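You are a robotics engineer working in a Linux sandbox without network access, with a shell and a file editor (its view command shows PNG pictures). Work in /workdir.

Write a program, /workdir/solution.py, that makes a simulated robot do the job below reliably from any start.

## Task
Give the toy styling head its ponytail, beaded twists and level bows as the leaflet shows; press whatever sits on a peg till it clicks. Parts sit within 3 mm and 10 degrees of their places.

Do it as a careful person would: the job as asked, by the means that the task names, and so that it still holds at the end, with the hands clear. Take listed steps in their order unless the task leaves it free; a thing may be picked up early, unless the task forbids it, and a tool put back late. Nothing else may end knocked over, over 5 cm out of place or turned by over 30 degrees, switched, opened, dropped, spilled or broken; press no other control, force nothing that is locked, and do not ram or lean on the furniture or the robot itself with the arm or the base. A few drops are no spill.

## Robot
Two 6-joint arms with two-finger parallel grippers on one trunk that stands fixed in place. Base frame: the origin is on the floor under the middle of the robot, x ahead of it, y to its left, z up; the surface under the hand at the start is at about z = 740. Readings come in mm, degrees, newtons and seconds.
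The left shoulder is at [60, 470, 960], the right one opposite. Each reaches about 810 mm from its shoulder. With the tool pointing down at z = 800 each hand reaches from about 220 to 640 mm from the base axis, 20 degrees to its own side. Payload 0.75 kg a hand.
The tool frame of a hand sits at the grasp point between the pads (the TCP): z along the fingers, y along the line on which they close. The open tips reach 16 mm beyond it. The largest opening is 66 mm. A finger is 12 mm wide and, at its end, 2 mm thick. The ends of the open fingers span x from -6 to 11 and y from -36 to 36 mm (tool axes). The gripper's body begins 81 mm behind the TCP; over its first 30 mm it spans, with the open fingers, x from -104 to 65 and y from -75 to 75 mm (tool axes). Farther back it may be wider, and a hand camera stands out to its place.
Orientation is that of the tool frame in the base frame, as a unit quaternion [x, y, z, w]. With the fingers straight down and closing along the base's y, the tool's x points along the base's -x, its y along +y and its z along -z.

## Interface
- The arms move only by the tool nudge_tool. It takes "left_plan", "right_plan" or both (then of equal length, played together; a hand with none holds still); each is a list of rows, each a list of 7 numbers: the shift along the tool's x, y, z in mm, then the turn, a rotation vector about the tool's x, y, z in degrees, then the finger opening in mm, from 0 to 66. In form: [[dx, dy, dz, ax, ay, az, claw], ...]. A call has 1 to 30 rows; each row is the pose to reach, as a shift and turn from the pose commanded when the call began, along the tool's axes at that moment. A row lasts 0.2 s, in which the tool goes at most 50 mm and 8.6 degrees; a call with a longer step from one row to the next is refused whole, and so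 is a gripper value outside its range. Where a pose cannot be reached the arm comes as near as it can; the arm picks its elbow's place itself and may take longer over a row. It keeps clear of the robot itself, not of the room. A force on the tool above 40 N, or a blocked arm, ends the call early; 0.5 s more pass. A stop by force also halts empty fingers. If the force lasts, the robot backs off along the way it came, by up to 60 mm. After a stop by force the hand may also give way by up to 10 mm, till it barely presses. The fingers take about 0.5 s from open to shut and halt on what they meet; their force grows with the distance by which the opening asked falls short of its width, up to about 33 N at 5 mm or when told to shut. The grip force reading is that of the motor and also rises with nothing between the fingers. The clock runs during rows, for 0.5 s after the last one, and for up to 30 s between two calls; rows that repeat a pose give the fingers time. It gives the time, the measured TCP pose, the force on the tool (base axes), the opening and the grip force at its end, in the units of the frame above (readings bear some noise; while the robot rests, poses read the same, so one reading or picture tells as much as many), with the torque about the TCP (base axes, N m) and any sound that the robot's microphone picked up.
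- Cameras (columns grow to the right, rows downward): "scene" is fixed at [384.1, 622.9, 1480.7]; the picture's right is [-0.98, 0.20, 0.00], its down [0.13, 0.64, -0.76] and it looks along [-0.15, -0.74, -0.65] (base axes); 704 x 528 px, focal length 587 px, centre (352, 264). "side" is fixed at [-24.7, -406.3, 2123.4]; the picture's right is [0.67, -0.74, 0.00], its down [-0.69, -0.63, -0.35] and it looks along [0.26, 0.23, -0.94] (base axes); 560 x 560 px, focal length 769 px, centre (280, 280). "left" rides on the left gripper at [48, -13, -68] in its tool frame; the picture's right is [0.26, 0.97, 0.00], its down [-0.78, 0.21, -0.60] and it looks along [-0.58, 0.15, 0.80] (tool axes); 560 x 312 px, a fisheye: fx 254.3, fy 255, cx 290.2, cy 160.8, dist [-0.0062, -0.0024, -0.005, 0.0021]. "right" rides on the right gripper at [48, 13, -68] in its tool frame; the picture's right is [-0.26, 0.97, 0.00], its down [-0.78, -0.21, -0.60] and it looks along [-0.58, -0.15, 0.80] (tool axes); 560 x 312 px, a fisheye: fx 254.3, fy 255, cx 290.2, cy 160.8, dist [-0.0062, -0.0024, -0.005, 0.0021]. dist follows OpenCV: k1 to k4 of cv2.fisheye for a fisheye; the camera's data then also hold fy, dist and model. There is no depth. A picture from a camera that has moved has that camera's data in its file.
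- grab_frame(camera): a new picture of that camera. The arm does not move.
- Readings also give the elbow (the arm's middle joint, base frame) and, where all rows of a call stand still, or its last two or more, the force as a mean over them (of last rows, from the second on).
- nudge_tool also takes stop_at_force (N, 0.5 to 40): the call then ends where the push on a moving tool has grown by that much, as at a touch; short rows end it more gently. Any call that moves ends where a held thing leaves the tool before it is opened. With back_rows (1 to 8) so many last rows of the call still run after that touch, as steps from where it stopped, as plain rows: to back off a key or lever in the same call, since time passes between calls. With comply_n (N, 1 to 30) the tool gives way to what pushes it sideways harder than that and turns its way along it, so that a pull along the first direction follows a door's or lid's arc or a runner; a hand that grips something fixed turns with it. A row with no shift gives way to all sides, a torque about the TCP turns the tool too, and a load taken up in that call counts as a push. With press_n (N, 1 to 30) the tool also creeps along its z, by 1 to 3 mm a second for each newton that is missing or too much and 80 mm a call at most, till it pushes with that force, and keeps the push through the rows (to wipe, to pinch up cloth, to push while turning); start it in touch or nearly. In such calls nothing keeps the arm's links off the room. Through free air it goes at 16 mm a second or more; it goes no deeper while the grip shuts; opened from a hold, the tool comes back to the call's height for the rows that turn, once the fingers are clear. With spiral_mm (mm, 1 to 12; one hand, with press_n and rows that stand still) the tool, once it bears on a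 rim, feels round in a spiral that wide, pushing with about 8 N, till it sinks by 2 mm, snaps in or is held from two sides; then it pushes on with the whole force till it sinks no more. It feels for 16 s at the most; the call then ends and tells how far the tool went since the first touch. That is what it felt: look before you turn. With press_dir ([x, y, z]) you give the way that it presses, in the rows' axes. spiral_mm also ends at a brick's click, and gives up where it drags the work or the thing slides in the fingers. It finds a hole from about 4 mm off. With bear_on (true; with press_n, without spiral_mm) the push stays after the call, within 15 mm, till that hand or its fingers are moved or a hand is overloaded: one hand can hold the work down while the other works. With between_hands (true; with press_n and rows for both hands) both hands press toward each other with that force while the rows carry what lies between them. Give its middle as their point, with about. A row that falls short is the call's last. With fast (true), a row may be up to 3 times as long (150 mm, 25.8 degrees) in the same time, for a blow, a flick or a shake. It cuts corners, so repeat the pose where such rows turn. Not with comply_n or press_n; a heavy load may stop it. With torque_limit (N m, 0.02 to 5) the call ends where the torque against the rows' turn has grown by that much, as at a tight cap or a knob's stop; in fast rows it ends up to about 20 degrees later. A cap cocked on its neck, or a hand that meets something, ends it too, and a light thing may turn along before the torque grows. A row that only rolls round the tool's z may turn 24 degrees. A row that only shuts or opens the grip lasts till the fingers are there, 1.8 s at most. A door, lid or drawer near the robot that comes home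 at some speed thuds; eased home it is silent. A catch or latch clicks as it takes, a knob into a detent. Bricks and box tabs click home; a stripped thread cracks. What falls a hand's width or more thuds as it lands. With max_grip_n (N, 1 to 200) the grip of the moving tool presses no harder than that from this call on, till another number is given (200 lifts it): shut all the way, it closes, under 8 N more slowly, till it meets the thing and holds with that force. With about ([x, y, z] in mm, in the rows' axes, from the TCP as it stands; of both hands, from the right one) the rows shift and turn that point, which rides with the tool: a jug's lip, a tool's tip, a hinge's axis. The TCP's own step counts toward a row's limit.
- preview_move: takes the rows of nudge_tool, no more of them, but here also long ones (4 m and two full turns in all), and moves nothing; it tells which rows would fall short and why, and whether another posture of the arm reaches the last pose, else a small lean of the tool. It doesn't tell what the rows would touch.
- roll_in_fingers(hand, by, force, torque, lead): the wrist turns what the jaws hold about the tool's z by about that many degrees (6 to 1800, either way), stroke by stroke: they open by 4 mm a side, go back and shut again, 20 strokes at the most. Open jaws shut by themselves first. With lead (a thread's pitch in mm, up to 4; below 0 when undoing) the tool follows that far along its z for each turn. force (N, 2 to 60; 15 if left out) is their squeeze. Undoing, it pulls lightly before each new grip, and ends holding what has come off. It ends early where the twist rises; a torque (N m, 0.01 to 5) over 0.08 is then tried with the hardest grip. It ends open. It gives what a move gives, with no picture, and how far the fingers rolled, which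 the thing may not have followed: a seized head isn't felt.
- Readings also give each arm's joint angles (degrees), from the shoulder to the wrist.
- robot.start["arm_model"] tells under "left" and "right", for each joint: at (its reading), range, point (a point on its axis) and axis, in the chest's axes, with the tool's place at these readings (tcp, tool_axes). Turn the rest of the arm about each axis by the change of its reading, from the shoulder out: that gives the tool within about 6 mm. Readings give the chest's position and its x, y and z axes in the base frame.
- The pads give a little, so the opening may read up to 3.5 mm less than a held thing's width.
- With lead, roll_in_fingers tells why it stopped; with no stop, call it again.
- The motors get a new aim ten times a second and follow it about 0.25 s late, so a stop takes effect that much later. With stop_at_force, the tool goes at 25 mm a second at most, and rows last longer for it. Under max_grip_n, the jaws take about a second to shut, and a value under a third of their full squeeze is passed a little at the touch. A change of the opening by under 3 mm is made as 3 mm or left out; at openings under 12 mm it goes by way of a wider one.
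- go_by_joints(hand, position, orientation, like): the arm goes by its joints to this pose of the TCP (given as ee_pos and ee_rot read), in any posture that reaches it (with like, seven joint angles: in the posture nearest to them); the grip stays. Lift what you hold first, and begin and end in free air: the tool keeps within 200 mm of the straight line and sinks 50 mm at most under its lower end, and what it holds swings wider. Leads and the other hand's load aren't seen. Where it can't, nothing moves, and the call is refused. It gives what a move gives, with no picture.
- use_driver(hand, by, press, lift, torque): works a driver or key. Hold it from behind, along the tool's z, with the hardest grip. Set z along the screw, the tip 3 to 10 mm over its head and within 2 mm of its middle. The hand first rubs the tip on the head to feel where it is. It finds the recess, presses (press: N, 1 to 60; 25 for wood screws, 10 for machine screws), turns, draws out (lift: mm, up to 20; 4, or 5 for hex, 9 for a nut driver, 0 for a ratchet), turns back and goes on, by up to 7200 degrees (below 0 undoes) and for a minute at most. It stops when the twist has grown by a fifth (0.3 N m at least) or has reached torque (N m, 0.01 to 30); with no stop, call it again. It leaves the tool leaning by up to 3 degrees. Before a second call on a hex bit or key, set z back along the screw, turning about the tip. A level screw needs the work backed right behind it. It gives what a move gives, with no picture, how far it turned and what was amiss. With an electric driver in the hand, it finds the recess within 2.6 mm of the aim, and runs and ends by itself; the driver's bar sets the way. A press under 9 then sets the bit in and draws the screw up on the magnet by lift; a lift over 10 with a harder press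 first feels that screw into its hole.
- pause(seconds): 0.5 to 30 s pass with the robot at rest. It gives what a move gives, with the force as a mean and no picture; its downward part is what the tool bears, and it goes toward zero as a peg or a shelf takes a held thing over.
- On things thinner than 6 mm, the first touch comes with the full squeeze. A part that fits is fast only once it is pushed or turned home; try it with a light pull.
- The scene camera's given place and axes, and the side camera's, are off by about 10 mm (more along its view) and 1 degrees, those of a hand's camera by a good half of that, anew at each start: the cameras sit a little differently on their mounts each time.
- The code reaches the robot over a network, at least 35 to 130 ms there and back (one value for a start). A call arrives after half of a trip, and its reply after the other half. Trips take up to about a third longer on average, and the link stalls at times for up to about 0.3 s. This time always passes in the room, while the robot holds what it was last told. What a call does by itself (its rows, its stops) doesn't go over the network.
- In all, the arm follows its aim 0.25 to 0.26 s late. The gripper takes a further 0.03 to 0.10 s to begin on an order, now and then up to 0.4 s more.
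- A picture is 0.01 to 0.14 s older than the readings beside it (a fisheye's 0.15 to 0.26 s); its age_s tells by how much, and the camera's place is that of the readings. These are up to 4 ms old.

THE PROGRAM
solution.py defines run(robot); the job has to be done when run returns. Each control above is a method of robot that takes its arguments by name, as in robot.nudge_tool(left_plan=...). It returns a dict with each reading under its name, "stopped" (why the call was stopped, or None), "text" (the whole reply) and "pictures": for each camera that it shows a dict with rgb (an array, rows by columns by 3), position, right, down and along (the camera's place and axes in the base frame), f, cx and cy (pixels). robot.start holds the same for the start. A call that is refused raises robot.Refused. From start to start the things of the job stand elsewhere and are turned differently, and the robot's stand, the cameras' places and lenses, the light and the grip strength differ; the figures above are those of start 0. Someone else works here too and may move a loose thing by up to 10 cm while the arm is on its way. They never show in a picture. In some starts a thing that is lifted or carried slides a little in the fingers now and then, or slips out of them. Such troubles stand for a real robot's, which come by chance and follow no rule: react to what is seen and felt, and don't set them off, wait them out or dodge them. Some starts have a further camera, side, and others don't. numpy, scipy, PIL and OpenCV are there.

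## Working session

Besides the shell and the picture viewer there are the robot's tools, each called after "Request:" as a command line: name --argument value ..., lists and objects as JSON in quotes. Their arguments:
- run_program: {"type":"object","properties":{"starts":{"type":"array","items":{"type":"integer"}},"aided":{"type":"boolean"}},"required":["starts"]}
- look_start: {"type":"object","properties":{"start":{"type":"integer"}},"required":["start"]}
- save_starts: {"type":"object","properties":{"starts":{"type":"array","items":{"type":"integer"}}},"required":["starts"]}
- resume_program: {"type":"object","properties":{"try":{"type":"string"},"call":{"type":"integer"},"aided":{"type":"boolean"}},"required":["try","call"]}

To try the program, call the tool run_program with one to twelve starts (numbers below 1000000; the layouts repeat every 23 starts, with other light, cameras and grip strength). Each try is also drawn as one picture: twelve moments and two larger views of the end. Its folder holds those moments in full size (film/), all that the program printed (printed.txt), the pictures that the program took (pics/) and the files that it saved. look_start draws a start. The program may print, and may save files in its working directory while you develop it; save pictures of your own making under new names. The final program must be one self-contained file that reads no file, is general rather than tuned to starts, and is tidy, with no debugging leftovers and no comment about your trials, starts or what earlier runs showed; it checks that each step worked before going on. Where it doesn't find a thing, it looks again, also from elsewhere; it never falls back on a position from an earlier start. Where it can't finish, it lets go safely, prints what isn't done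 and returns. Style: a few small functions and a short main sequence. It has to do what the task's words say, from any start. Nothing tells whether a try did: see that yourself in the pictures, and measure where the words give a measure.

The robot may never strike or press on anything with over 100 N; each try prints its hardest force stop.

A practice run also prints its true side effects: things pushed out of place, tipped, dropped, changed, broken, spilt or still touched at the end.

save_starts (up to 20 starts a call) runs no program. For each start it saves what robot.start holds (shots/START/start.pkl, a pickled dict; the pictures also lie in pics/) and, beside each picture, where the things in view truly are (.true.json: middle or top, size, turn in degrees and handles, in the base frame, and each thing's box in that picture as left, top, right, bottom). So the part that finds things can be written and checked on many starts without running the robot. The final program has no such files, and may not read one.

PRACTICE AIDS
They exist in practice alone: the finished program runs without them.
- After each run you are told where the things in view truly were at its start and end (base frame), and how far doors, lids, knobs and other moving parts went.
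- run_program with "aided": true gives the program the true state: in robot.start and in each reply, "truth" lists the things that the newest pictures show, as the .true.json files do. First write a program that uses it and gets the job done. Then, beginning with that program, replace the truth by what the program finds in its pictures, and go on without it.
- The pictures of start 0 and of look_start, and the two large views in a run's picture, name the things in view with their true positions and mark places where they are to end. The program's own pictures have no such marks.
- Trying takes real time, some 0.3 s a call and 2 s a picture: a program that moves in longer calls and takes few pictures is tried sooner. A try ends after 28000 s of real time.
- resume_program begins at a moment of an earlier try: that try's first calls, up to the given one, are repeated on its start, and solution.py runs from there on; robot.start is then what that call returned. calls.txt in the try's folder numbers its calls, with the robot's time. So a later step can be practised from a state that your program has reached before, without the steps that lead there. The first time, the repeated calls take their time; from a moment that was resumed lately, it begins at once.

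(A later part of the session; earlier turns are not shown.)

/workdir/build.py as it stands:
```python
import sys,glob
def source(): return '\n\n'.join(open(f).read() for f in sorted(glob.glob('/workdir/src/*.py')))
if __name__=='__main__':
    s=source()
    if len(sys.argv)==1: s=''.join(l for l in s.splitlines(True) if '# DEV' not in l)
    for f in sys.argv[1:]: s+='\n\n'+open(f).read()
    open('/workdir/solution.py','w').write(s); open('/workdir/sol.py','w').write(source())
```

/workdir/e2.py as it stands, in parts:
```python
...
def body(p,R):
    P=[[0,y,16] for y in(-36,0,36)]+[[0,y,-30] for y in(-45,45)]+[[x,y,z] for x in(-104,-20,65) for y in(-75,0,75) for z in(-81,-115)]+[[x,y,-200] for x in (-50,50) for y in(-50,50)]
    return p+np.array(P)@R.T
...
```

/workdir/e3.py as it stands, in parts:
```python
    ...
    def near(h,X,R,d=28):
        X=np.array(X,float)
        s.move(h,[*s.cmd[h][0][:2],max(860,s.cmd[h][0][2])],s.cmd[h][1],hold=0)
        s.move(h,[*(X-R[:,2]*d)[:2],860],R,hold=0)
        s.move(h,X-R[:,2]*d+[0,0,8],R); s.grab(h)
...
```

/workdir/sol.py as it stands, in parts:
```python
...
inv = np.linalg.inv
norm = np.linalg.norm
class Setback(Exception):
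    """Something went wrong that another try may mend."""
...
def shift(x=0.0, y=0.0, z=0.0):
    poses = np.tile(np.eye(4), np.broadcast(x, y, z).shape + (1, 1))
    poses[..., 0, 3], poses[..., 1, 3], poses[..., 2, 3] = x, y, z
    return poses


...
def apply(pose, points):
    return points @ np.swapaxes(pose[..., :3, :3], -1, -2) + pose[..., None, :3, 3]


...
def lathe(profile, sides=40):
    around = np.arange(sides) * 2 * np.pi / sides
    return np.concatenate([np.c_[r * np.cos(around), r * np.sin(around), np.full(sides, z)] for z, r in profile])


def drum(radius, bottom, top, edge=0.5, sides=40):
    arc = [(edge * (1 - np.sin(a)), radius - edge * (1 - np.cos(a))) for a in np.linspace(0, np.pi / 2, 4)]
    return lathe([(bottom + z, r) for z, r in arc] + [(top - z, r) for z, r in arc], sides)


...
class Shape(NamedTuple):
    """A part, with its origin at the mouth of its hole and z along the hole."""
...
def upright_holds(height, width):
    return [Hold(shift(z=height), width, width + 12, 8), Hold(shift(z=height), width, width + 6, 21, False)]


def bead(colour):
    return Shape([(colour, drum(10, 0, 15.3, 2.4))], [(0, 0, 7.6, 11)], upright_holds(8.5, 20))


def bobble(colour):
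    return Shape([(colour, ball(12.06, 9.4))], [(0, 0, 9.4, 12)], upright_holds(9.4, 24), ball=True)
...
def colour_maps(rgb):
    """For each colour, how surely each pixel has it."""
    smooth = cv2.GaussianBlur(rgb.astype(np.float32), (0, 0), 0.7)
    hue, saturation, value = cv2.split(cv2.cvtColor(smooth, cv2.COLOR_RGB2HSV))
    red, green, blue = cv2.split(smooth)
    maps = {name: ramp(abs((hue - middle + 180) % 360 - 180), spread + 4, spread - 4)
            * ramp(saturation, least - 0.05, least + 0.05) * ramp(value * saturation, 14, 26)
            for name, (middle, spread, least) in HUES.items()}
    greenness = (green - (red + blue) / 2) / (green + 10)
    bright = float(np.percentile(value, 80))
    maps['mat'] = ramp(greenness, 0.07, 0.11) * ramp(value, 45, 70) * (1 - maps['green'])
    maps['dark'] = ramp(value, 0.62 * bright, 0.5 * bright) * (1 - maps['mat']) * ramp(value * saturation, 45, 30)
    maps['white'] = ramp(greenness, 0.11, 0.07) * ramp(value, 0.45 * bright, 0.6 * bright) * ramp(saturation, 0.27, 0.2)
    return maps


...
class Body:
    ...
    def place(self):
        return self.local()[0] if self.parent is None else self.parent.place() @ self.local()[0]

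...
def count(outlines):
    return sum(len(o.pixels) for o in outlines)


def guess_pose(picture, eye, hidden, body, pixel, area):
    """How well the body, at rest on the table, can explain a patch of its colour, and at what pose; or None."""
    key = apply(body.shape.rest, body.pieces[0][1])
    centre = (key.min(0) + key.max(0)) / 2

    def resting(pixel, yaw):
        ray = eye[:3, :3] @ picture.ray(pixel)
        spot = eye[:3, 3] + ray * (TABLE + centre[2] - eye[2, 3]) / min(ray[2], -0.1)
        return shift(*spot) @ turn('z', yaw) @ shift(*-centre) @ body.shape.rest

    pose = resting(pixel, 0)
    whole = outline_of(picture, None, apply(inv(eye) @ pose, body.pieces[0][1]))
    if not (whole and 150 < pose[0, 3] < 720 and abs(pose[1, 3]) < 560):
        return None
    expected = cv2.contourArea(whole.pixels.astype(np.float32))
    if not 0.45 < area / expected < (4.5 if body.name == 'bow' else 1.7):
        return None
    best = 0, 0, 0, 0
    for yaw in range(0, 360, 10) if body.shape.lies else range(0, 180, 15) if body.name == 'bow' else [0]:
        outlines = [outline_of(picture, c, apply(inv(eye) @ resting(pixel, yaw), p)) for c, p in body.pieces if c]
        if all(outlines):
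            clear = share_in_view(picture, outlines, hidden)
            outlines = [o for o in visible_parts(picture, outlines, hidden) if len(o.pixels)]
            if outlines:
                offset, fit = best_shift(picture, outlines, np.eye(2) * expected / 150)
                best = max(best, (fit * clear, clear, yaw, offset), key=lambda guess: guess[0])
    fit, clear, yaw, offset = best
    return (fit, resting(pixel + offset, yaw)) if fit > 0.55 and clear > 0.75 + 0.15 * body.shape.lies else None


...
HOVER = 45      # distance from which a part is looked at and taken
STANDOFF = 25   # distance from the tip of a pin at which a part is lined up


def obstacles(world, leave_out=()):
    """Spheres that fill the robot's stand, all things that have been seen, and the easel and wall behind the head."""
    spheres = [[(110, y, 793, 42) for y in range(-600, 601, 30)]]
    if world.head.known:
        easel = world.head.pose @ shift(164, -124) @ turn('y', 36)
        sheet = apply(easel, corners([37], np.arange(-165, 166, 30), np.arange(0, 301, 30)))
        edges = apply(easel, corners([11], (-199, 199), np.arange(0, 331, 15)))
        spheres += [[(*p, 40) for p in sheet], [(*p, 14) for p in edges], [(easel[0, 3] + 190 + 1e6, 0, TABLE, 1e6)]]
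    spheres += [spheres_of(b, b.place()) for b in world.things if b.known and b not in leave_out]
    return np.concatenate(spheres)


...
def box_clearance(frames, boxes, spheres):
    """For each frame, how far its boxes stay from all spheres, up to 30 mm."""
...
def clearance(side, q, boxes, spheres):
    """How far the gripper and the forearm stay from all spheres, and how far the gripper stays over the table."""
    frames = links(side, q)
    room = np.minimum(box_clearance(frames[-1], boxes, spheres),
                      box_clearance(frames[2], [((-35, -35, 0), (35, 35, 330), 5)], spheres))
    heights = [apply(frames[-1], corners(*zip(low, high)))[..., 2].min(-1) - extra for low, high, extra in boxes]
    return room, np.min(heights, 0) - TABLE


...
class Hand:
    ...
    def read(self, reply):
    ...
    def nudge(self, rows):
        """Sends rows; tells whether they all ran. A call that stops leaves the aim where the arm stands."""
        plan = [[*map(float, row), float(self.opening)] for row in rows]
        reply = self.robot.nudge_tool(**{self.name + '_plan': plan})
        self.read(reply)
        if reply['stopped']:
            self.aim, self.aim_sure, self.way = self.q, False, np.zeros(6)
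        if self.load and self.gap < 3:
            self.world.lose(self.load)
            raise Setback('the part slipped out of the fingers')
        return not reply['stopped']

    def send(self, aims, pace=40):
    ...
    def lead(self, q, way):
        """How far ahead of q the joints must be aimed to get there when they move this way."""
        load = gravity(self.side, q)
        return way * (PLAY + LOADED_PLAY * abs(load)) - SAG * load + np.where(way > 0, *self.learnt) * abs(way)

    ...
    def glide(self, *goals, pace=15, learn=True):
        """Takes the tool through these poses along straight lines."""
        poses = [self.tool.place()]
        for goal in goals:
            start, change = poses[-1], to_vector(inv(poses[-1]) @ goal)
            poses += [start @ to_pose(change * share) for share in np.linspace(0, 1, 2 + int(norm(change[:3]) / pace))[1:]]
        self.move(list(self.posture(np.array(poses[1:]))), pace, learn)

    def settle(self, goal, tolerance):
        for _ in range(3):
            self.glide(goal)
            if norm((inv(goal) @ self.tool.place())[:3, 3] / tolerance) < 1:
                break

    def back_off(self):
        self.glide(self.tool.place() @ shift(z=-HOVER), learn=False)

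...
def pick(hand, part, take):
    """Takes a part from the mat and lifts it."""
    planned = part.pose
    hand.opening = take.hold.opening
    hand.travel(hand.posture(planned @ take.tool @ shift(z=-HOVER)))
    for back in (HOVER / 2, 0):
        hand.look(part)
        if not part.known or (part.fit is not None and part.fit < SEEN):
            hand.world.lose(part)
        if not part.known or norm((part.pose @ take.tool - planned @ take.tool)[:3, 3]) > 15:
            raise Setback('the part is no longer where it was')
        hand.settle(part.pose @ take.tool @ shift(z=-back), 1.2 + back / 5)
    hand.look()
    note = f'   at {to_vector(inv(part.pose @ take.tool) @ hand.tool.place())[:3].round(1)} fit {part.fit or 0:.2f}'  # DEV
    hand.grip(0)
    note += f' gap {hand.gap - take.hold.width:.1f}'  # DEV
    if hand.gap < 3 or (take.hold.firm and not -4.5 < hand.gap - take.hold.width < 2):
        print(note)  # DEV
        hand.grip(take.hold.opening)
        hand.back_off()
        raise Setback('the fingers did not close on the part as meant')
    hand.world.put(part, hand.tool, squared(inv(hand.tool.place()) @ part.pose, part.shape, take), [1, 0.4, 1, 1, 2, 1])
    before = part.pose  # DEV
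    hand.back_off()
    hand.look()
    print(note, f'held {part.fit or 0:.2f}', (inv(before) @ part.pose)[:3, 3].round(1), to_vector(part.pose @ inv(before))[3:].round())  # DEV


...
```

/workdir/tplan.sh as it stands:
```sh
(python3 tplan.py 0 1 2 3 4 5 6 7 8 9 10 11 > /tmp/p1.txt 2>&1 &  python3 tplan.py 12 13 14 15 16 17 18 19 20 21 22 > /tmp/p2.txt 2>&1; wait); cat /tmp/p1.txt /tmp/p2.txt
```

View /workdir/v/a.png

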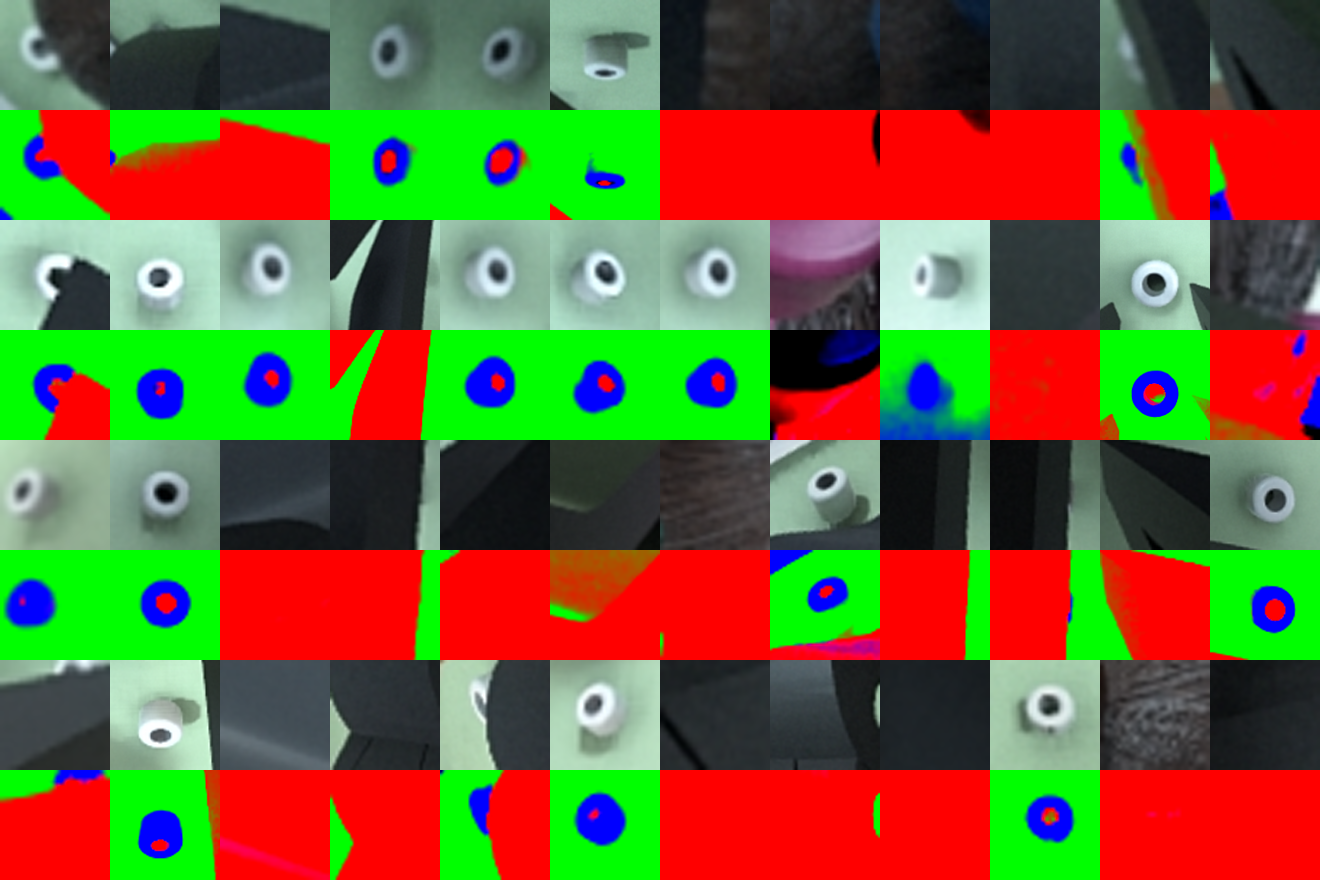

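```bash
cd /workdir && python3 - <<'E'
import re
def sub(f,a,b,n=1):
    s=open(f).read(); assert s.count(a)>=1,(f,a); open(f,'w').write(s.replace(a,b) if n==0 else s.replace(a,b,n))
B,C,D,P,A,G=[f'src/{n}.py' for n in 'b_shapes c_vision d_world e_plan f_arm g_task'.split()]
sub(B,'''def bead(colour):
    return Shape([(colour, drum(10, 0, 15.3, 2.4))], [(0, 0, 7.6, 11)], upright_holds(8.5, 20))
''','''def bead(colour):
    """The side of a white bead takes on the colour of the mat, so its lit top is looked for as well."""
    top = [('lit', lathe([(14.1, 9.7), (15, 8.8), (15.3, 7.6)]))] if colour == 'white' else []
    return Shape(top + [(colour, drum(10, 0, 15.3, 2.4))], [(0, 0, 7.6, 11)], upright_holds(8.5, 20))
''')
sub(C,"    return maps\n","    maps['lit'] = 1.35 * maps['white']\n    return maps\n")
sub(D,"(4.5 if body.name == 'bow' else 1.7)","(4.5 if body.name in ('bow', 'white bead') else 1.7)")
sub(D,"np.eye(2) * expected / 150)","np.eye(2) * max(area, expected) / 150)")
sub(P,'''STANDOFF = 25   # distance from the tip of a pin at which a part is lined up
''','''STANDOFF = 25   # distance from the tip of a pin at which a part is lined up
# The robot refuses to bring these spheres round its gripper any nearer to the edge (x, z) of its stand.
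GUARD = np.array([(0, 52, -86, 38), (0, -52, -86, 38), (-93, 0, -113, 34), (-46, 0, -117, 40), (57, 0, -82, 19), (0, 0, -152, 48),
                  (0, 0, -197, 50), (0, 37, -49, 40), (0, -37, -49, 40), (0, 34, 11, 17), (0, -34, 11, 17)], float)
STAND = (169, 829)
''')
sub(P,'''    """Spheres that fill the robot's stand, all things that have been seen, and the easel and wall behind the head."""
    spheres = [[(110, y, 793, 42) for y in range(-600, 601, 30)]]
''','''    """Spheres that fill the arms' bases, all things that have been seen, and the easel and wall behind the head."""
    spheres = [[(60, y, z, 90) for y in (-470, 470) for z in (860, 930)]]
''')
sub(P,'''    room = np.minimum(box_clearance(frames[-1], boxes, spheres),
                      box_clearance(frames[2], [((-35, -35, 0), (35, 35, 330), 5)], spheres))
''','''    guard = norm(np.maximum(apply(frames[-1], GUARD[:, :3])[..., ::2] - STAND, 0), axis=-1) - GUARD[:, 3]
    room = np.min([box_clearance(frames[-1], boxes, spheres), guard.min(-1) - 6,
                   box_clearance(frames[2], [((-35, -35, 0), (35, 35, 330), 5)], spheres)], 0)
''')
sub(A,'''        """Sends rows; tells whether they all ran. A call that stops leaves the aim where the arm stands."""''',
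'''        """Sends rows; tells whether they all ran. A call that ends early leaves the aim about where the arm stands."""''')
sub(A,'''        if reply['stopped']:
            self.aim, self.aim_sure, self.way = self.q, False, np.zeros(6)
''','''        fell_short = 'out of reach' in reply['text']
        if reply['stopped']:
            self.aim, self.aim_sure, self.way = self.q, False, np.zeros(6)
        elif fell_short:
            self.aim, self.aim_sure = self.q + self.lead(self.q, self.way), False
''')
sub(A,"        return not reply['stopped']\n","        return not (reply['stopped'] or fell_short)\n")
sub(A,'''        for _ in range(3):
            self.glide(goal)
            if norm((inv(goal) @ self.tool.place())[:3, 3] / tolerance) < 1:
                break
''','''        """Brings the tool to a pose; tells whether it came anywhere near."""
        for _ in range(3):
            self.glide(goal)
            miss = norm((inv(goal) @ self.tool.place())[:3, 3] / tolerance)
            if miss < 1:
                break
        return miss < 3
''')
sub(G,'''        hand.settle(part.pose @ take.tool @ shift(z=-back), 1.2 + back / 5)
''','''        if not hand.settle(part.pose @ take.tool @ shift(z=-back), 1.2 + back / 5):
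            hand.back_off()
            raise Setback('the hand does not get to the part')
''')
E
bash tplan.sh
```

```text
0 (378, -100) bobo:l0/6.1>>r36/2.2 8s
1 (428, -150) bobo:r-38R/11.2>>r36/1.4 12s
2 (428, -150) riri:r-28/5.3 whbe:r10/3.8>>l28/0.7 bobo:l36/7.1>>r36/1.5 12s
3 (478, 100) stst:r90s75R/15.3>>l75/0.6 pitw:INF(early inf pick inf seat 1.5 at [111. -60.] ax [-0.9  0.5]) bobo:l0/4.5 10s
4 (428, 0) bltw:r61s15/5.7 6s
5 (478, -100) stst:l90s90R/6.9>>r75/0.6 pitw:l-120s38R/13.2>>l50/1.8 15s
6 (378, -100) whbe:r-14/3.4>>l20/0.3 bobo:r28R/13.6>>r0/4.2 16s
7 (428, -50) pitw:r75/5.3 bltw:r90/4.7>>r50/1.3 13s
8 (428, -50) whbe:l36/5.1>>r10/0.9 5s
9 (428, -100) whbe:r20/3.7>>l20/0.5 6s
10 (478, 50) bobo:r0/4.7>>l28/1.4 8s
11 (428, -150) pitw:r52s-15/6.7 bobo:r0/9.1 8s
12 (478, -50) stst:l-120/4.8>>l90/1.3 whbe:r0/3.6>>l28/0.5 blbo:r-51s-14R/12.3>>r28/0.3 bobo:r0/4.8>>l28/1.5 9s
13 (478, -100) riri:l0/4.5>>r28/1.2 bobo:r36/4.6 5s
14 (428, -150) bobo:r-28/11.2>>r36/1.7 8s
15 (378, -100) riri:r-14/4.3 blbo:l-51s-14R/17.6>>r28/0.5 bobo:l-50/7.5>>l20/1.2 bobo:r-28/12.4 25s
16 (428, 50) pube:r36s5/7.6 7s
17 (428, -50) bobo:r0/5.1>>l20/1.7 bobo:l37s8R/12.3>>r36/1.5 17s
18 (478, -150) whbe:r-14/4.3>>l20/1.1 whbe:r36s-3/9.0 8s
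19 (428, -150) whbe:r20/4.0>>l28/0.8 bobo:l-50/9.2>>r28/2.1 14s
20 (428, -50) pitw:r75/5.6 bltw:r52s-15/5.4 5s
21 (428, 50)  4s
22 (428, -150) pitw:r66s-34R/16.2>>r60/1.3 bobo:r28R/8.4>>r36/1.3 21s
```

```bash
cd /workdir && python3 build.py dev.py && python3 -c "import ast;ast.parse(open('solution.py').read())"
```

```text
(no output)
```

Request:
run_program --starts '[21,0,2,4]'

```text
start 21: the program ran to its end; ended at 930 s after 569 calls; force stops 0; side effects: none; picture: runs/017_start21/film.png
truly, at the start (base frame, mm): pink toy scrunchie middle [368.0, -184.0, 747.0], turned 6.0 degrees; yellow ponytail ring middle [422.0, 256.0, 746.0], turned -23.0 degrees; white hair bead middle [542.0, 5.0, 748.0], turned 154.0 degrees; purple hair bead middle [259.0, 94.0, 748.0], turned 75.0 degrees; white hair bead middle [549.0, 275.0, 748.0], turned 62.0 degrees; purple hair bead middle [464.0, -100.0, 748.0], turned -60.0 degrees; ponytail stem middle [309.0, -35.0, 751.0], turned 1.0 degrees; curly hair puff middle [424.0, 172.0, 763.0], turned -14.0 degrees; pink banded hair twist middle [438.0, 340.0, 750.0], turned 85.0 degrees; pink ball bobble middle [316.0, 22.0, 751.0], turned 113.0 degrees; blue banded hair twist middle [461.0, -61.0, 750.0], turned -101.0 degrees; blue ball bobble middle [316.0, 168.0, 751.0], turned 61.0 degrees; green toy bow middle [518.0, 141.0, 748.0], turned 158.0 degrees; green toy bow middle [355.0, -61.0, 748.0], turned -104.0 degrees
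truly, at the end (base frame, mm): pink toy scrunchie middle [428.0, 49.0, 916.0], turned -132.0 degrees; yellow ponytail ring middle [428.0, 49.0, 930.0], turned -174.0 degrees; white hair bead middle [439.0, 112.0, 899.0], turned -166.0 degrees; purple hair bead middle [441.0, 124.0, 909.0], turned 39.0 degrees; white hair bead middle [440.0, -14.0, 899.0], turned 123.0 degrees; purple hair bead middle [442.0, -25.0, 909.0], turned 122.0 degrees; ponytail stem middle [428.0, 49.0, 928.0], turned -163.0 degrees; curly hair puff middle [428.0, 49.0, 968.0], turned 120.0 degrees; pink banded hair twist middle [440.0, 115.0, 903.0], turned 32.0 degrees; pink ball bobble middle [444.0, 139.0, 924.0], turned 176.0 degrees; blue banded hair twist middle [440.0, -16.0, 903.0], turned -133.0 degrees; blue ball bobble middle [444.0, -41.0, 924.0], turned -39.0 degrees; green toy bow middle [380.0, 82.0, 879.0], turned 52.0 degrees; green toy bow middle [380.0, 16.0, 879.0], turned 129.0 degrees; white round brick middle [288.0, -510.0, 752.0], turned 84.0 degrees; white two-by-two brick middle [357.0, -514.0, 752.0], turned 86.0 degrees
calls 569 real 833 cpu 43

start 0: the program ran to its end; ended at 2618 s after 1531 calls; force stops 0; side effects: none; picture: runs/017_start0/film.png
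truly, at the start (base frame, mm): pink toy scrunchie middle [296.0, -195.0, 747.0], turned -14.0 degrees; yellow ponytail ring middle [496.0, 11.0, 746.0], turned 81.0 degrees; white hair bead middle [263.0, -292.0, 748.0], turned 105.0 degrees; purple hair bead middle [262.0, 87.0, 748.0], turned -123.0 degrees; white hair bead middle [310.0, 126.0, 748.0], turned 135.0 degrees; purple hair bead middle [237.0, -44.0, 748.0], turned 88.0 degrees; ponytail stem middle [479.0, -156.0, 751.0], turned -60.0 degrees; curly hair puff middle [384.0, -245.0, 763.0], turned -83.0 degrees; pink banded hair twist middle [365.0, 158.0, 750.0], turned -110.0 degrees; pink ball bobble middle [435.0, 192.0, 751.0], turned 39.0 degrees; blue banded hair twist middle [430.0, -347.0, 750.0], turned -166.0 degrees; blue ball bobble middle [348.0, -4.0, 751.0], turned 139.0 degrees; green toy bow middle [523.0, 153.0, 748.0], turned -62.0 degrees; green toy bow middle [356.0, -359.0, 748.0], turned 78.0 degrees
truly, at the end (base frame, mm): pink toy scrunchie middle [378.0, -100.0, 916.0], turned -162.0 degrees; yellow ponytail ring middle [378.0, -102.0, 930.0], turned 82.0 degrees; white hair bead middle [390.0, -164.0, 899.0], turned 163.0 degrees; purple hair bead middle [391.0, -26.0, 909.0], turned 138.0 degrees; white hair bead middle [389.0, -38.0, 899.0], turned 14.0 degrees; purple hair bead middle [391.0, -175.0, 909.0], turned 98.0 degrees; ponytail stem middle [378.0, -101.0, 928.0], turned 78.0 degrees; curly hair puff middle [378.0, -101.0, 968.0], turned 69.0 degrees; pink banded hair twist middle [390.0, -35.0, 903.0], turned 138.0 degrees; pink ball bobble middle [394.0, -11.0, 924.0], turned -106.0 degrees; blue banded hair twist middle [390.0, -166.0, 903.0], turned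 -57.0 degrees; blue ball bobble middle [394.0, -191.0, 924.0], turned 20.0 degrees; green toy bow middle [330.0, -134.0, 879.0], turned -52.0 degrees; green toy bow middle [330.0, -68.0, 879.0], turned 52.0 degrees; floral chest drawer middle [348.0, 497.0, 780.0], turned -87.0 degrees; grooved mirror post middle [453.0, 472.0, 790.0], turned 90.0 degrees
calls 1531 real 3074 cpu 64

start 2: the program ran to its end; ended at 865 s after 524 calls; force stops 0; side effects: none; picture: runs/017_start2/film.png
truly, at the start (base frame, mm): pink toy scrunchie middle [397.0, -394.0, 747.0], turned -177.0 degrees; yellow ponytail ring middle [530.0, -152.0, 746.0], turned 33.0 degrees; white hair bead middle [359.0, -338.0, 748.0], turned 147.0 degrees; purple hair bead middle [325.0, -22.0, 748.0], turned -63.0 degrees; white hair bead middle [259.0, -285.0, 748.0], turned -79.0 degrees; purple hair bead middle [257.0, -213.0, 748.0], turned 156.0 degrees; ponytail stem middle [537.0, -262.0, 751.0], turned 179.0 degrees; curly hair puff middle [445.0, -283.0, 763.0], turned -85.0 degrees; pink banded hair twist middle [340.0, -86.0, 750.0], turned 92.0 degrees; pink ball bobble middle [356.0, 60.0, 751.0], turned 162.0 degrees; blue banded hair twist middle [497.0, -420.0, 750.0], turned 73.0 degrees; blue ball bobble middle [355.0, -195.0, 751.0], turned -14.0 degrees; green toy bow middle [501.0, -28.0, 748.0], turned -160.0 degrees; green toy bow middle [302.0, -381.0, 748.0], turned -22.0 degrees
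truly, at the end (base frame, mm): pink toy scrunchie middle [427.0, -151.0, 916.0], turned 108.0 degrees; yellow ponytail ring middle [429.0, -151.0, 930.0], turned -57.0 degrees; white hair bead middle [439.0, -214.0, 899.0], turned -178.0 degrees; purple hair bead middle [441.0, -77.0, 909.0], turned -106.0 degrees; white hair bead middle [439.0, -88.0, 899.0], turned 76.0 degrees; purple hair bead middle [441.0, -225.0, 909.0], turned 130.0 degrees; ponytail stem middle [428.0, -151.0, 928.0], turned 45.0 degrees; curly hair puff middle [428.0, -151.0, 968.0], turned -131.0 degrees; pink banded hair twist middle [440.0, -85.0, 903.0], turned 138.0 degrees; pink ball bobble middle [444.0, -61.0, 924.0], turned 147.0 degrees; blue banded hair twist middle [440.0, -217.0, 903.0], turned -39.0 degrees; blue ball bobble middle [444.0, -241.0, 924.0], turned -172.0 degrees; green toy bow middle [380.0, -184.0, 879.0], turned 129.0 degrees; green toy bow middle [380.0, -118.0, 879.0], turned -128.0 degrees; floral chest drawer middle [398.0, 447.0, 780.0], turned -87.0 degrees; floral chest drawer middle [398.0, 537.0, 780.0], turned -95.0 degrees
calls 524 real 829 cpu 41

start 4: the program ran to its end; ended at 354 s after 211 calls; force stops 0; side effects: sty bobble blue is still touched; picture: runs/017_start4/film.png
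truly, at the start (base frame, mm): pink toy scrunchie middle [265.0, -75.0, 747.0], turned 134.0 degrees; yellow ponytail ring middle [309.0, 221.0, 746.0], turned -120.0 degrees; white hair bead middle [505.0, -223.0, 748.0], turned -169.0 degrees; purple hair bead middle [308.0, 109.0, 748.0], turned -87.0 degrees; white hair bead middle [488.0, 135.0, 748.0], turned 52.0 degrees; purple hair bead middle [307.0, -272.0, 748.0], turned 114.0 degrees; ponytail stem middle [431.0, 189.0, 751.0], turned -155.0 degrees; curly hair puff middle [408.0, -154.0, 763.0], turned -121.0 degrees; pink banded hair twist middle [578.0, 273.0, 750.0], turned 33.0 degrees; pink ball bobble middle [279.0, 156.0, 751.0], turned 15.0 degrees; blue banded hair twist middle [337.0, 81.0, 750.0], turned 144.0 degrees; blue ball bobble middle [557.0, -88.0, 751.0], turned -94.0 degrees; green toy bow middle [365.0, 200.0, 748.0], turned -104.0 degrees; green toy bow middle [438.0, -243.0, 748.0], turned -25.0 degrees
truly, at the end (base frame, mm): pink toy scrunchie middle [429.0, -1.0, 916.0], turned -43.0 degrees; yellow ponytail ring middle [428.0, -2.0, 930.0], turned 14.0 degrees; white hair bead middle [505.0, -223.0, 748.0], turned -169.0 degrees; purple hair bead middle [308.0, 109.0, 748.0], turned -87.0 degrees; white hair bead middle [488.0, 135.0, 748.0], turned 52.0 degrees; purple hair bead middle [307.0, -272.0, 748.0], turned 114.0 degrees; ponytail stem middle [428.0, -1.0, 928.0], turned -16.0 degrees; curly hair puff middle [428.0, -1.0, 968.0], turned 163.0 degrees; pink banded hair twist middle [440.0, 65.0, 903.0], turned 179.0 degrees; pink ball bobble middle [279.0, 156.0, 751.0], turned 15.0 degrees; blue banded hair twist middle [337.0, 81.0, 750.0], turned 144.0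 degrees; blue ball bobble middle [296.0, -430.0, 1093.0], turned -64.0 degrees; green toy bow middle [365.0, 200.0, 748.0], turned -104.0 degrees; green toy bow middle [438.0, -243.0, 748.0], turned -25.0 degrees; white round brick middle [288.0, -561.0, 752.0], turned 84.0 degrees; white two-by-two brick middle [357.0, -564.0, 752.0], turned 86.0 degrees
Not done: blue twist, white bead, white bead, purple bead, purple bead, pink bobble, blue bobble, bow, bow. The blue twist: the part cannot be brought there as it is held. calls 211 real 324 cpu 24
```

View /workdir/runs/017_start21/film.png

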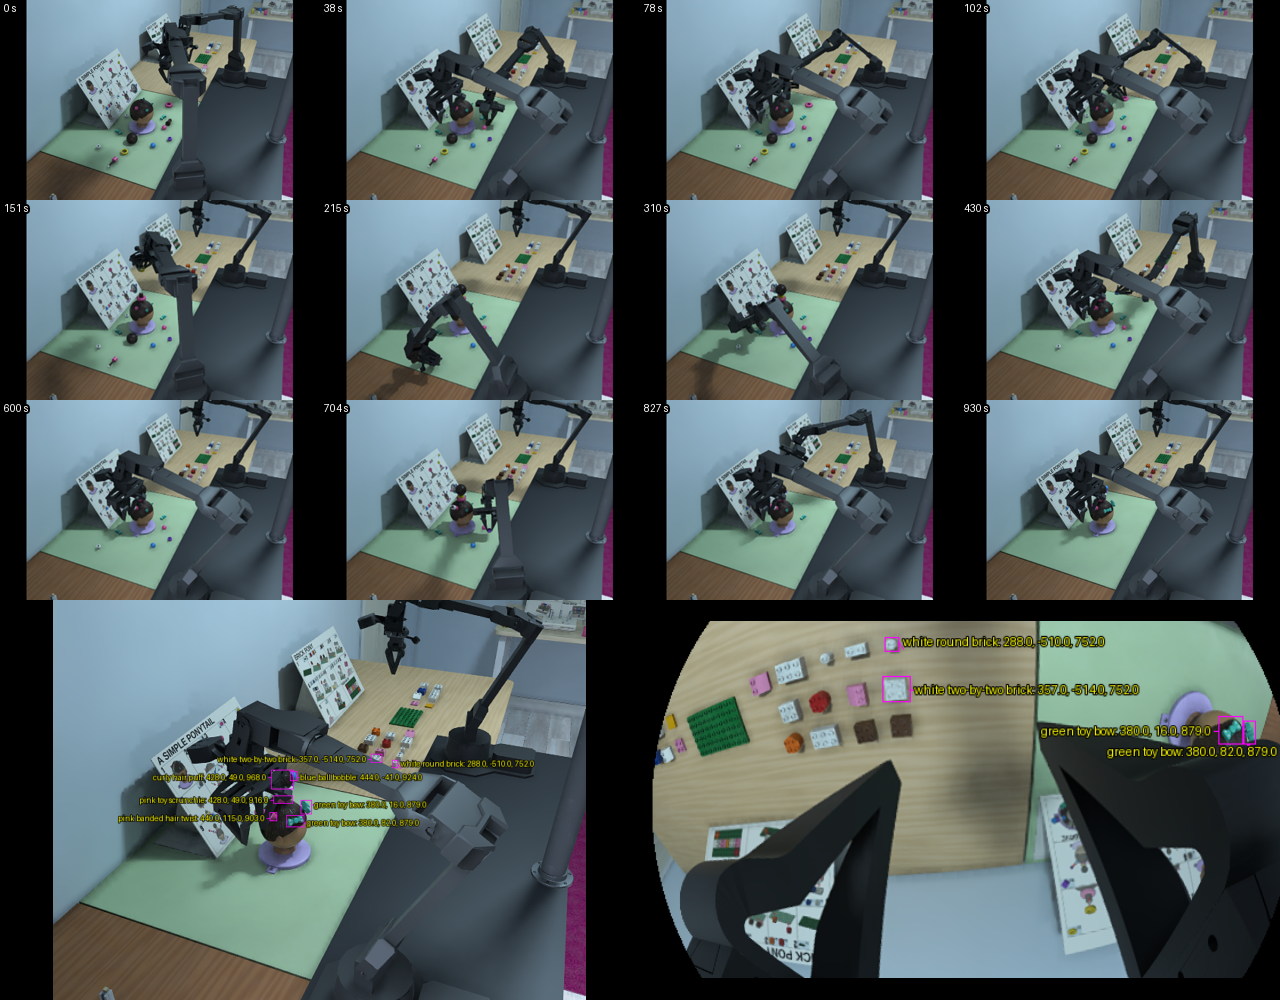

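```bash
cd /workdir && rm -rf src_017 && cp -r src src_017; tail -n +25 runs/017_start21/notes.txt | cut -c1-220; echo; tail -n 14 runs/017_start4/notes.txt | cut -c1-200
```

```text
pink twist right 5.6 tilt 105 relay # 146
# 151 nudge None right hand out of reach, approached as far as the arm can: row 22 (row 22: the arm would meet the robot's body; short by 3.0 mm and 8.0 degrees)
# 152 nudge None right hand out of reach, approached as far as the arm can: row 1 (row 1: the arm would meet the robot's body; short by 3.0 mm and 8.0 degrees)
# 153 nudge None right hand out of reach, approached as far as the arm can: row 1 (row 1: the arm would meet the robot's body; short by 3.0 mm and 8.0 degrees)
# 155 nudge None right hand out of reach, approached as far as the arm can: row 1 (row 1: the arm would meet the robot's body; short by 11.0 mm and 6.0 degrees)
# 156 nudge None right hand out of reach, approached as far as the arm can: row 1 (row 1: the arm would meet the robot's body; short by 6.0 mm and 6.0 degrees)
# 157 nudge None right hand out of reach, approached as far as the arm can: row 1 (row 1: the arm would meet the robot's body; short by 6.0 mm and 6.0 degrees)
pink twist: the hand does not get to the part
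pink twist left 2.2 tilt 50  # 158
   route -2.7
   swivel 0.53 0.65 -6.0
   at [ 1.6  1.7 -2.3] fit 0.39 gap -0.6 held 0.55 [-0.7 -0.4  0.1] [-1. -1. -1.]
   route -6.8
   swivel 0.43 0.46 -6.0
   swivel 0.35 0.48 -12.0
   swivel 0.43 0.5 -6.0
   fit 0.33 0.58 lined -0.2,-0.2,10.1 X-1.2,0.4,9.4 X0.8,1.3,9.2 X0.1,-1.3,9.4 X-1.8,3.7,9.5 X1.8,1.3,9.3 X-3.9,0.6,9.5 X-0.8,5.2,9.2 X0.2,-0.9,9.2 X-5.5,3.5,9.3 X3.3,2.4,8.9
   swivel 0.41 0.42 -6.0
   swivel 0.48 0.48 0.0
   swivel 0.42 0.52 -48.0
   swivel 0.44 0.46 -54.0
   fit 0.46 0.73 lined -0.4,-0.1,11.3 p-0.8,-0.6,5.0 down -1.1,0.3,4.0 20N(25) -1.4,0.1,2.8 tool [ 1.   0.1 -3. ]
   left 0.73 1.24 [-0.3 -0.1 -0.2 -0.4 -0.1  0.3]
blue twist right 5.9 tilt 61  # 230
blue twist: the hand does not get to the part
blue twist right 6.0 tilt 61  # 239
   at [0.9 0.4 1. ] fit 0.65 gap -0.3 held 0.71 [-0.5  0.2 -0.8] [1. 2. 2.]
   fit 0.74 0.99 lined 0.3,-0.1,10.9 X0.8,0.1,7.0 X5.2,2.0,8.1 X4.3,-1.0,8.0 p-0.8,-0.3,4.8 down -0.2,0.0,1.3 15N(17) -0.4,0.5,-0.5 tool [ 0.   0.3 -0.4]
   left 0.85 1.12 [-0.1 -0.1 -0.2  0.7 -0.   0.1]
white bead right 5.5 tilt -50 relay # 277
   swivel 0.22 0.38 -18.0
   at [-0.  -0.7 -0.1] fit 0.34 gap -0.8 held 0.39 [0.7 3.2 0.4] [  0. -18.  -0.]
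   swivel 0.39 0.53 -54.0
   left 0.79 1.26 [ 0.8 -3.6 -0.   0.  -0.1 -0. ]
white bead left 0.5 tilt 10  # 296
white bead: the part is no longer where it was
white bead left 0.3 tilt 28  # 301
   at [ 0.7  0.2 -0.3] fit 1.29 gap -0.2 held 0.95 [0.2 0.3 0. ] [-0. -0. -0.]
   fit 1.24 0.00 lined -0.7,-0.3,45.2 down 0.5,-0.0,1.9 tool [ 1.   0.6 -1.7]
   left 1.21 0.93 [ 0.   0.1  0.1  0.1 -0.3 -0. ]
white bead left 3.7 tilt -14 relay # 361
   swivel 0.33 0.47 -36.0
   at [ 0.1 -0.2 -0.3] fit 0.52 gap -0.8 held 0.33 [ 0. -0.  0.] [-0.  0.  0.]
   left 0.92 1.27 [ 1.  -0.3  0.  -0.  -0.  -0. ]
white bead right 0.5 tilt 36  # 381
   at [-0.5  0.1  0.9] fit 1.26 gap -0.2 held 1.14 [-0.1 -0.4  0. ] [0. 0. 0.]
   fit 0.65 0.00 lined -0.0,-0.5,44.2 down -0.1,-1.3,1.2 tool [ 1.4 -0.4 -1. ]
   left 0.58 1.05 [-0.8 -0.2  0.1 -1.1 -1.   0.1]
purple bead left 0.3 tilt 20  # 409
   at [ 0.  -0.1  0.2] fit 1.00 gap -0.2 held 1.00 [ 0.3 -0.2  0.6] [-0. -2. -0.]
   fit 1.00 0.00 lined 0.3,0.3,29.0 down 0.9,0.4,2.3 tool [ 0.9  0.9 -2.2]
   left 1.00 1.00 [-0.   0.2  0.1 -1.4 -0.5  0. ]
purple bead right 0.3 tilt 20  # 433
   at [-0.9 -0.4  0.1] fit 0.99 gap -0.8 held 1.00 [-0.4  0.2  0.6] [ 0. -0.  0.]
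   fit 1.00 0.00 lined 0.5,-0.3,29.1 p1.0,-0.6,15.0 down -0.5,-0.5,1.9 tool [ 0.3 -0.4 -2.2]
   left 1.00 1.00 [-0.2  0.3  0.1 -0.8 -1.2 -0. ]
pink bobble left 0.4 tilt 20  # 461
   at [ 1.  -0.2  0.3] fit 0.90 gap -0.8 held 0.75 [ 0.1  0.1 -0.1] [ 0. -0. -0.]
   fit 0.99 0.00 lined -0.1,0.9,13.7 down 0.4,-0.7,3.9 15N(16) 0.3,-0.0,2.6 tool [ 1.2  0.2 -2.3]
   left 0.99 1.00 [ 0.  -0.   0.1  0.1  0.2  0. ]
blue bobble right 1.4 tilt 36  # 488
   at [ 0.9  0.4 -0.5] fit 1.00 gap -0.8 held 1.00 [0.  0.2 0.2] [-0. -0. -0.]
   fit 0.94 0.00 lined 0.7,0.3,12.1 X0.2,1.4,10.3 X-0.5,4.5,11.1 p0.2,-0.7,6.2 down -0.4,0.7,3.9 20N(23) -1.0,0.2,2.2 tool [ 1.8 -0.1 -2.5]
   left 0.99 1.00 [ 0.   0.1  0.1 -0.4  0.   0. ]
bow left 2.7 tilt 20  # 523
   at [-0.2  0.2  0.2] fit 1.00 gap -0.2 held 0.99 [-1.1 -0.1  1. ] [-0. -2. -1.]
   fit 0.99 0.51 lined 0.1,0.7,11.0 down -0.1,-0.1,2.3 tool [ 0.9  0.1 -2.2]
   left 0.97 1.02 [ 0.1  0.   0.1  0.   0.2 -0.1]
bow right 2.0 tilt 20  # 546
   at [0.2 0.7 0.4] fit 1.00 gap -0.2 held 1.00 [-0.3  0.1  1.1] [0. 0. 1.]
   fit 0.96 0.61 lined -0.2,-0.9,11.6 down -0.3,-0.1,1.5 tool [ 1.  -0.  -1.5]
   left 1.00 0.99 [-0.  -0.   0.1 -0.   0.1 -0. ]

pink twist left 3.3 tilt 75  # 141
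   at [-0.5 -0.4  0.5] fit 0.88 gap -0.6 held 0.97 [-0.2 -0.1  0.3] [0. 0. 0.]
   fit 0.79 0.97 lined -0.7,-1.8,11.3 X0.6,1.0,8.9 X4.3,1.6,9.4 X2.9,-0.9,9.4 X1.5,3.0,9.3 X5.6,0.3,9.1 down -0.4,-0.1,1.8 15N(23) -0.6,0.3,1.2 tool [ 0.5 -0.  -0.9]
   left 0.94 0.92 [-0.   0.1 -0.1  0.  -0.  -0. ]
blue twist right 4.2 tilt 52  # 185
blue twist: the part is no longer where it was
blue twist right 7.2 tilt -90 relay # 190
   at [ 0.6  0.6 -0.5] fit 0.58 gap 2.2
blue twist: the fingers did not close on the part as meant
blue twist right 7.9 tilt -90 relay # 201
   swivel 0.48 1.0 54.0
   at [ 0.5 -0.5  0.5] fit 0.55 gap 1.8 held 1.00 [-11.3  -3.3   3.5] [-0. 57. -0.]
blue twist: the part cannot be brought there as it is held
Not done: blue twist, white bead, white bead, purple bead, purple bead, pink bobble, blue bobble, bow, bow. The blue twist: the part cannot be brought there as it is held.
```

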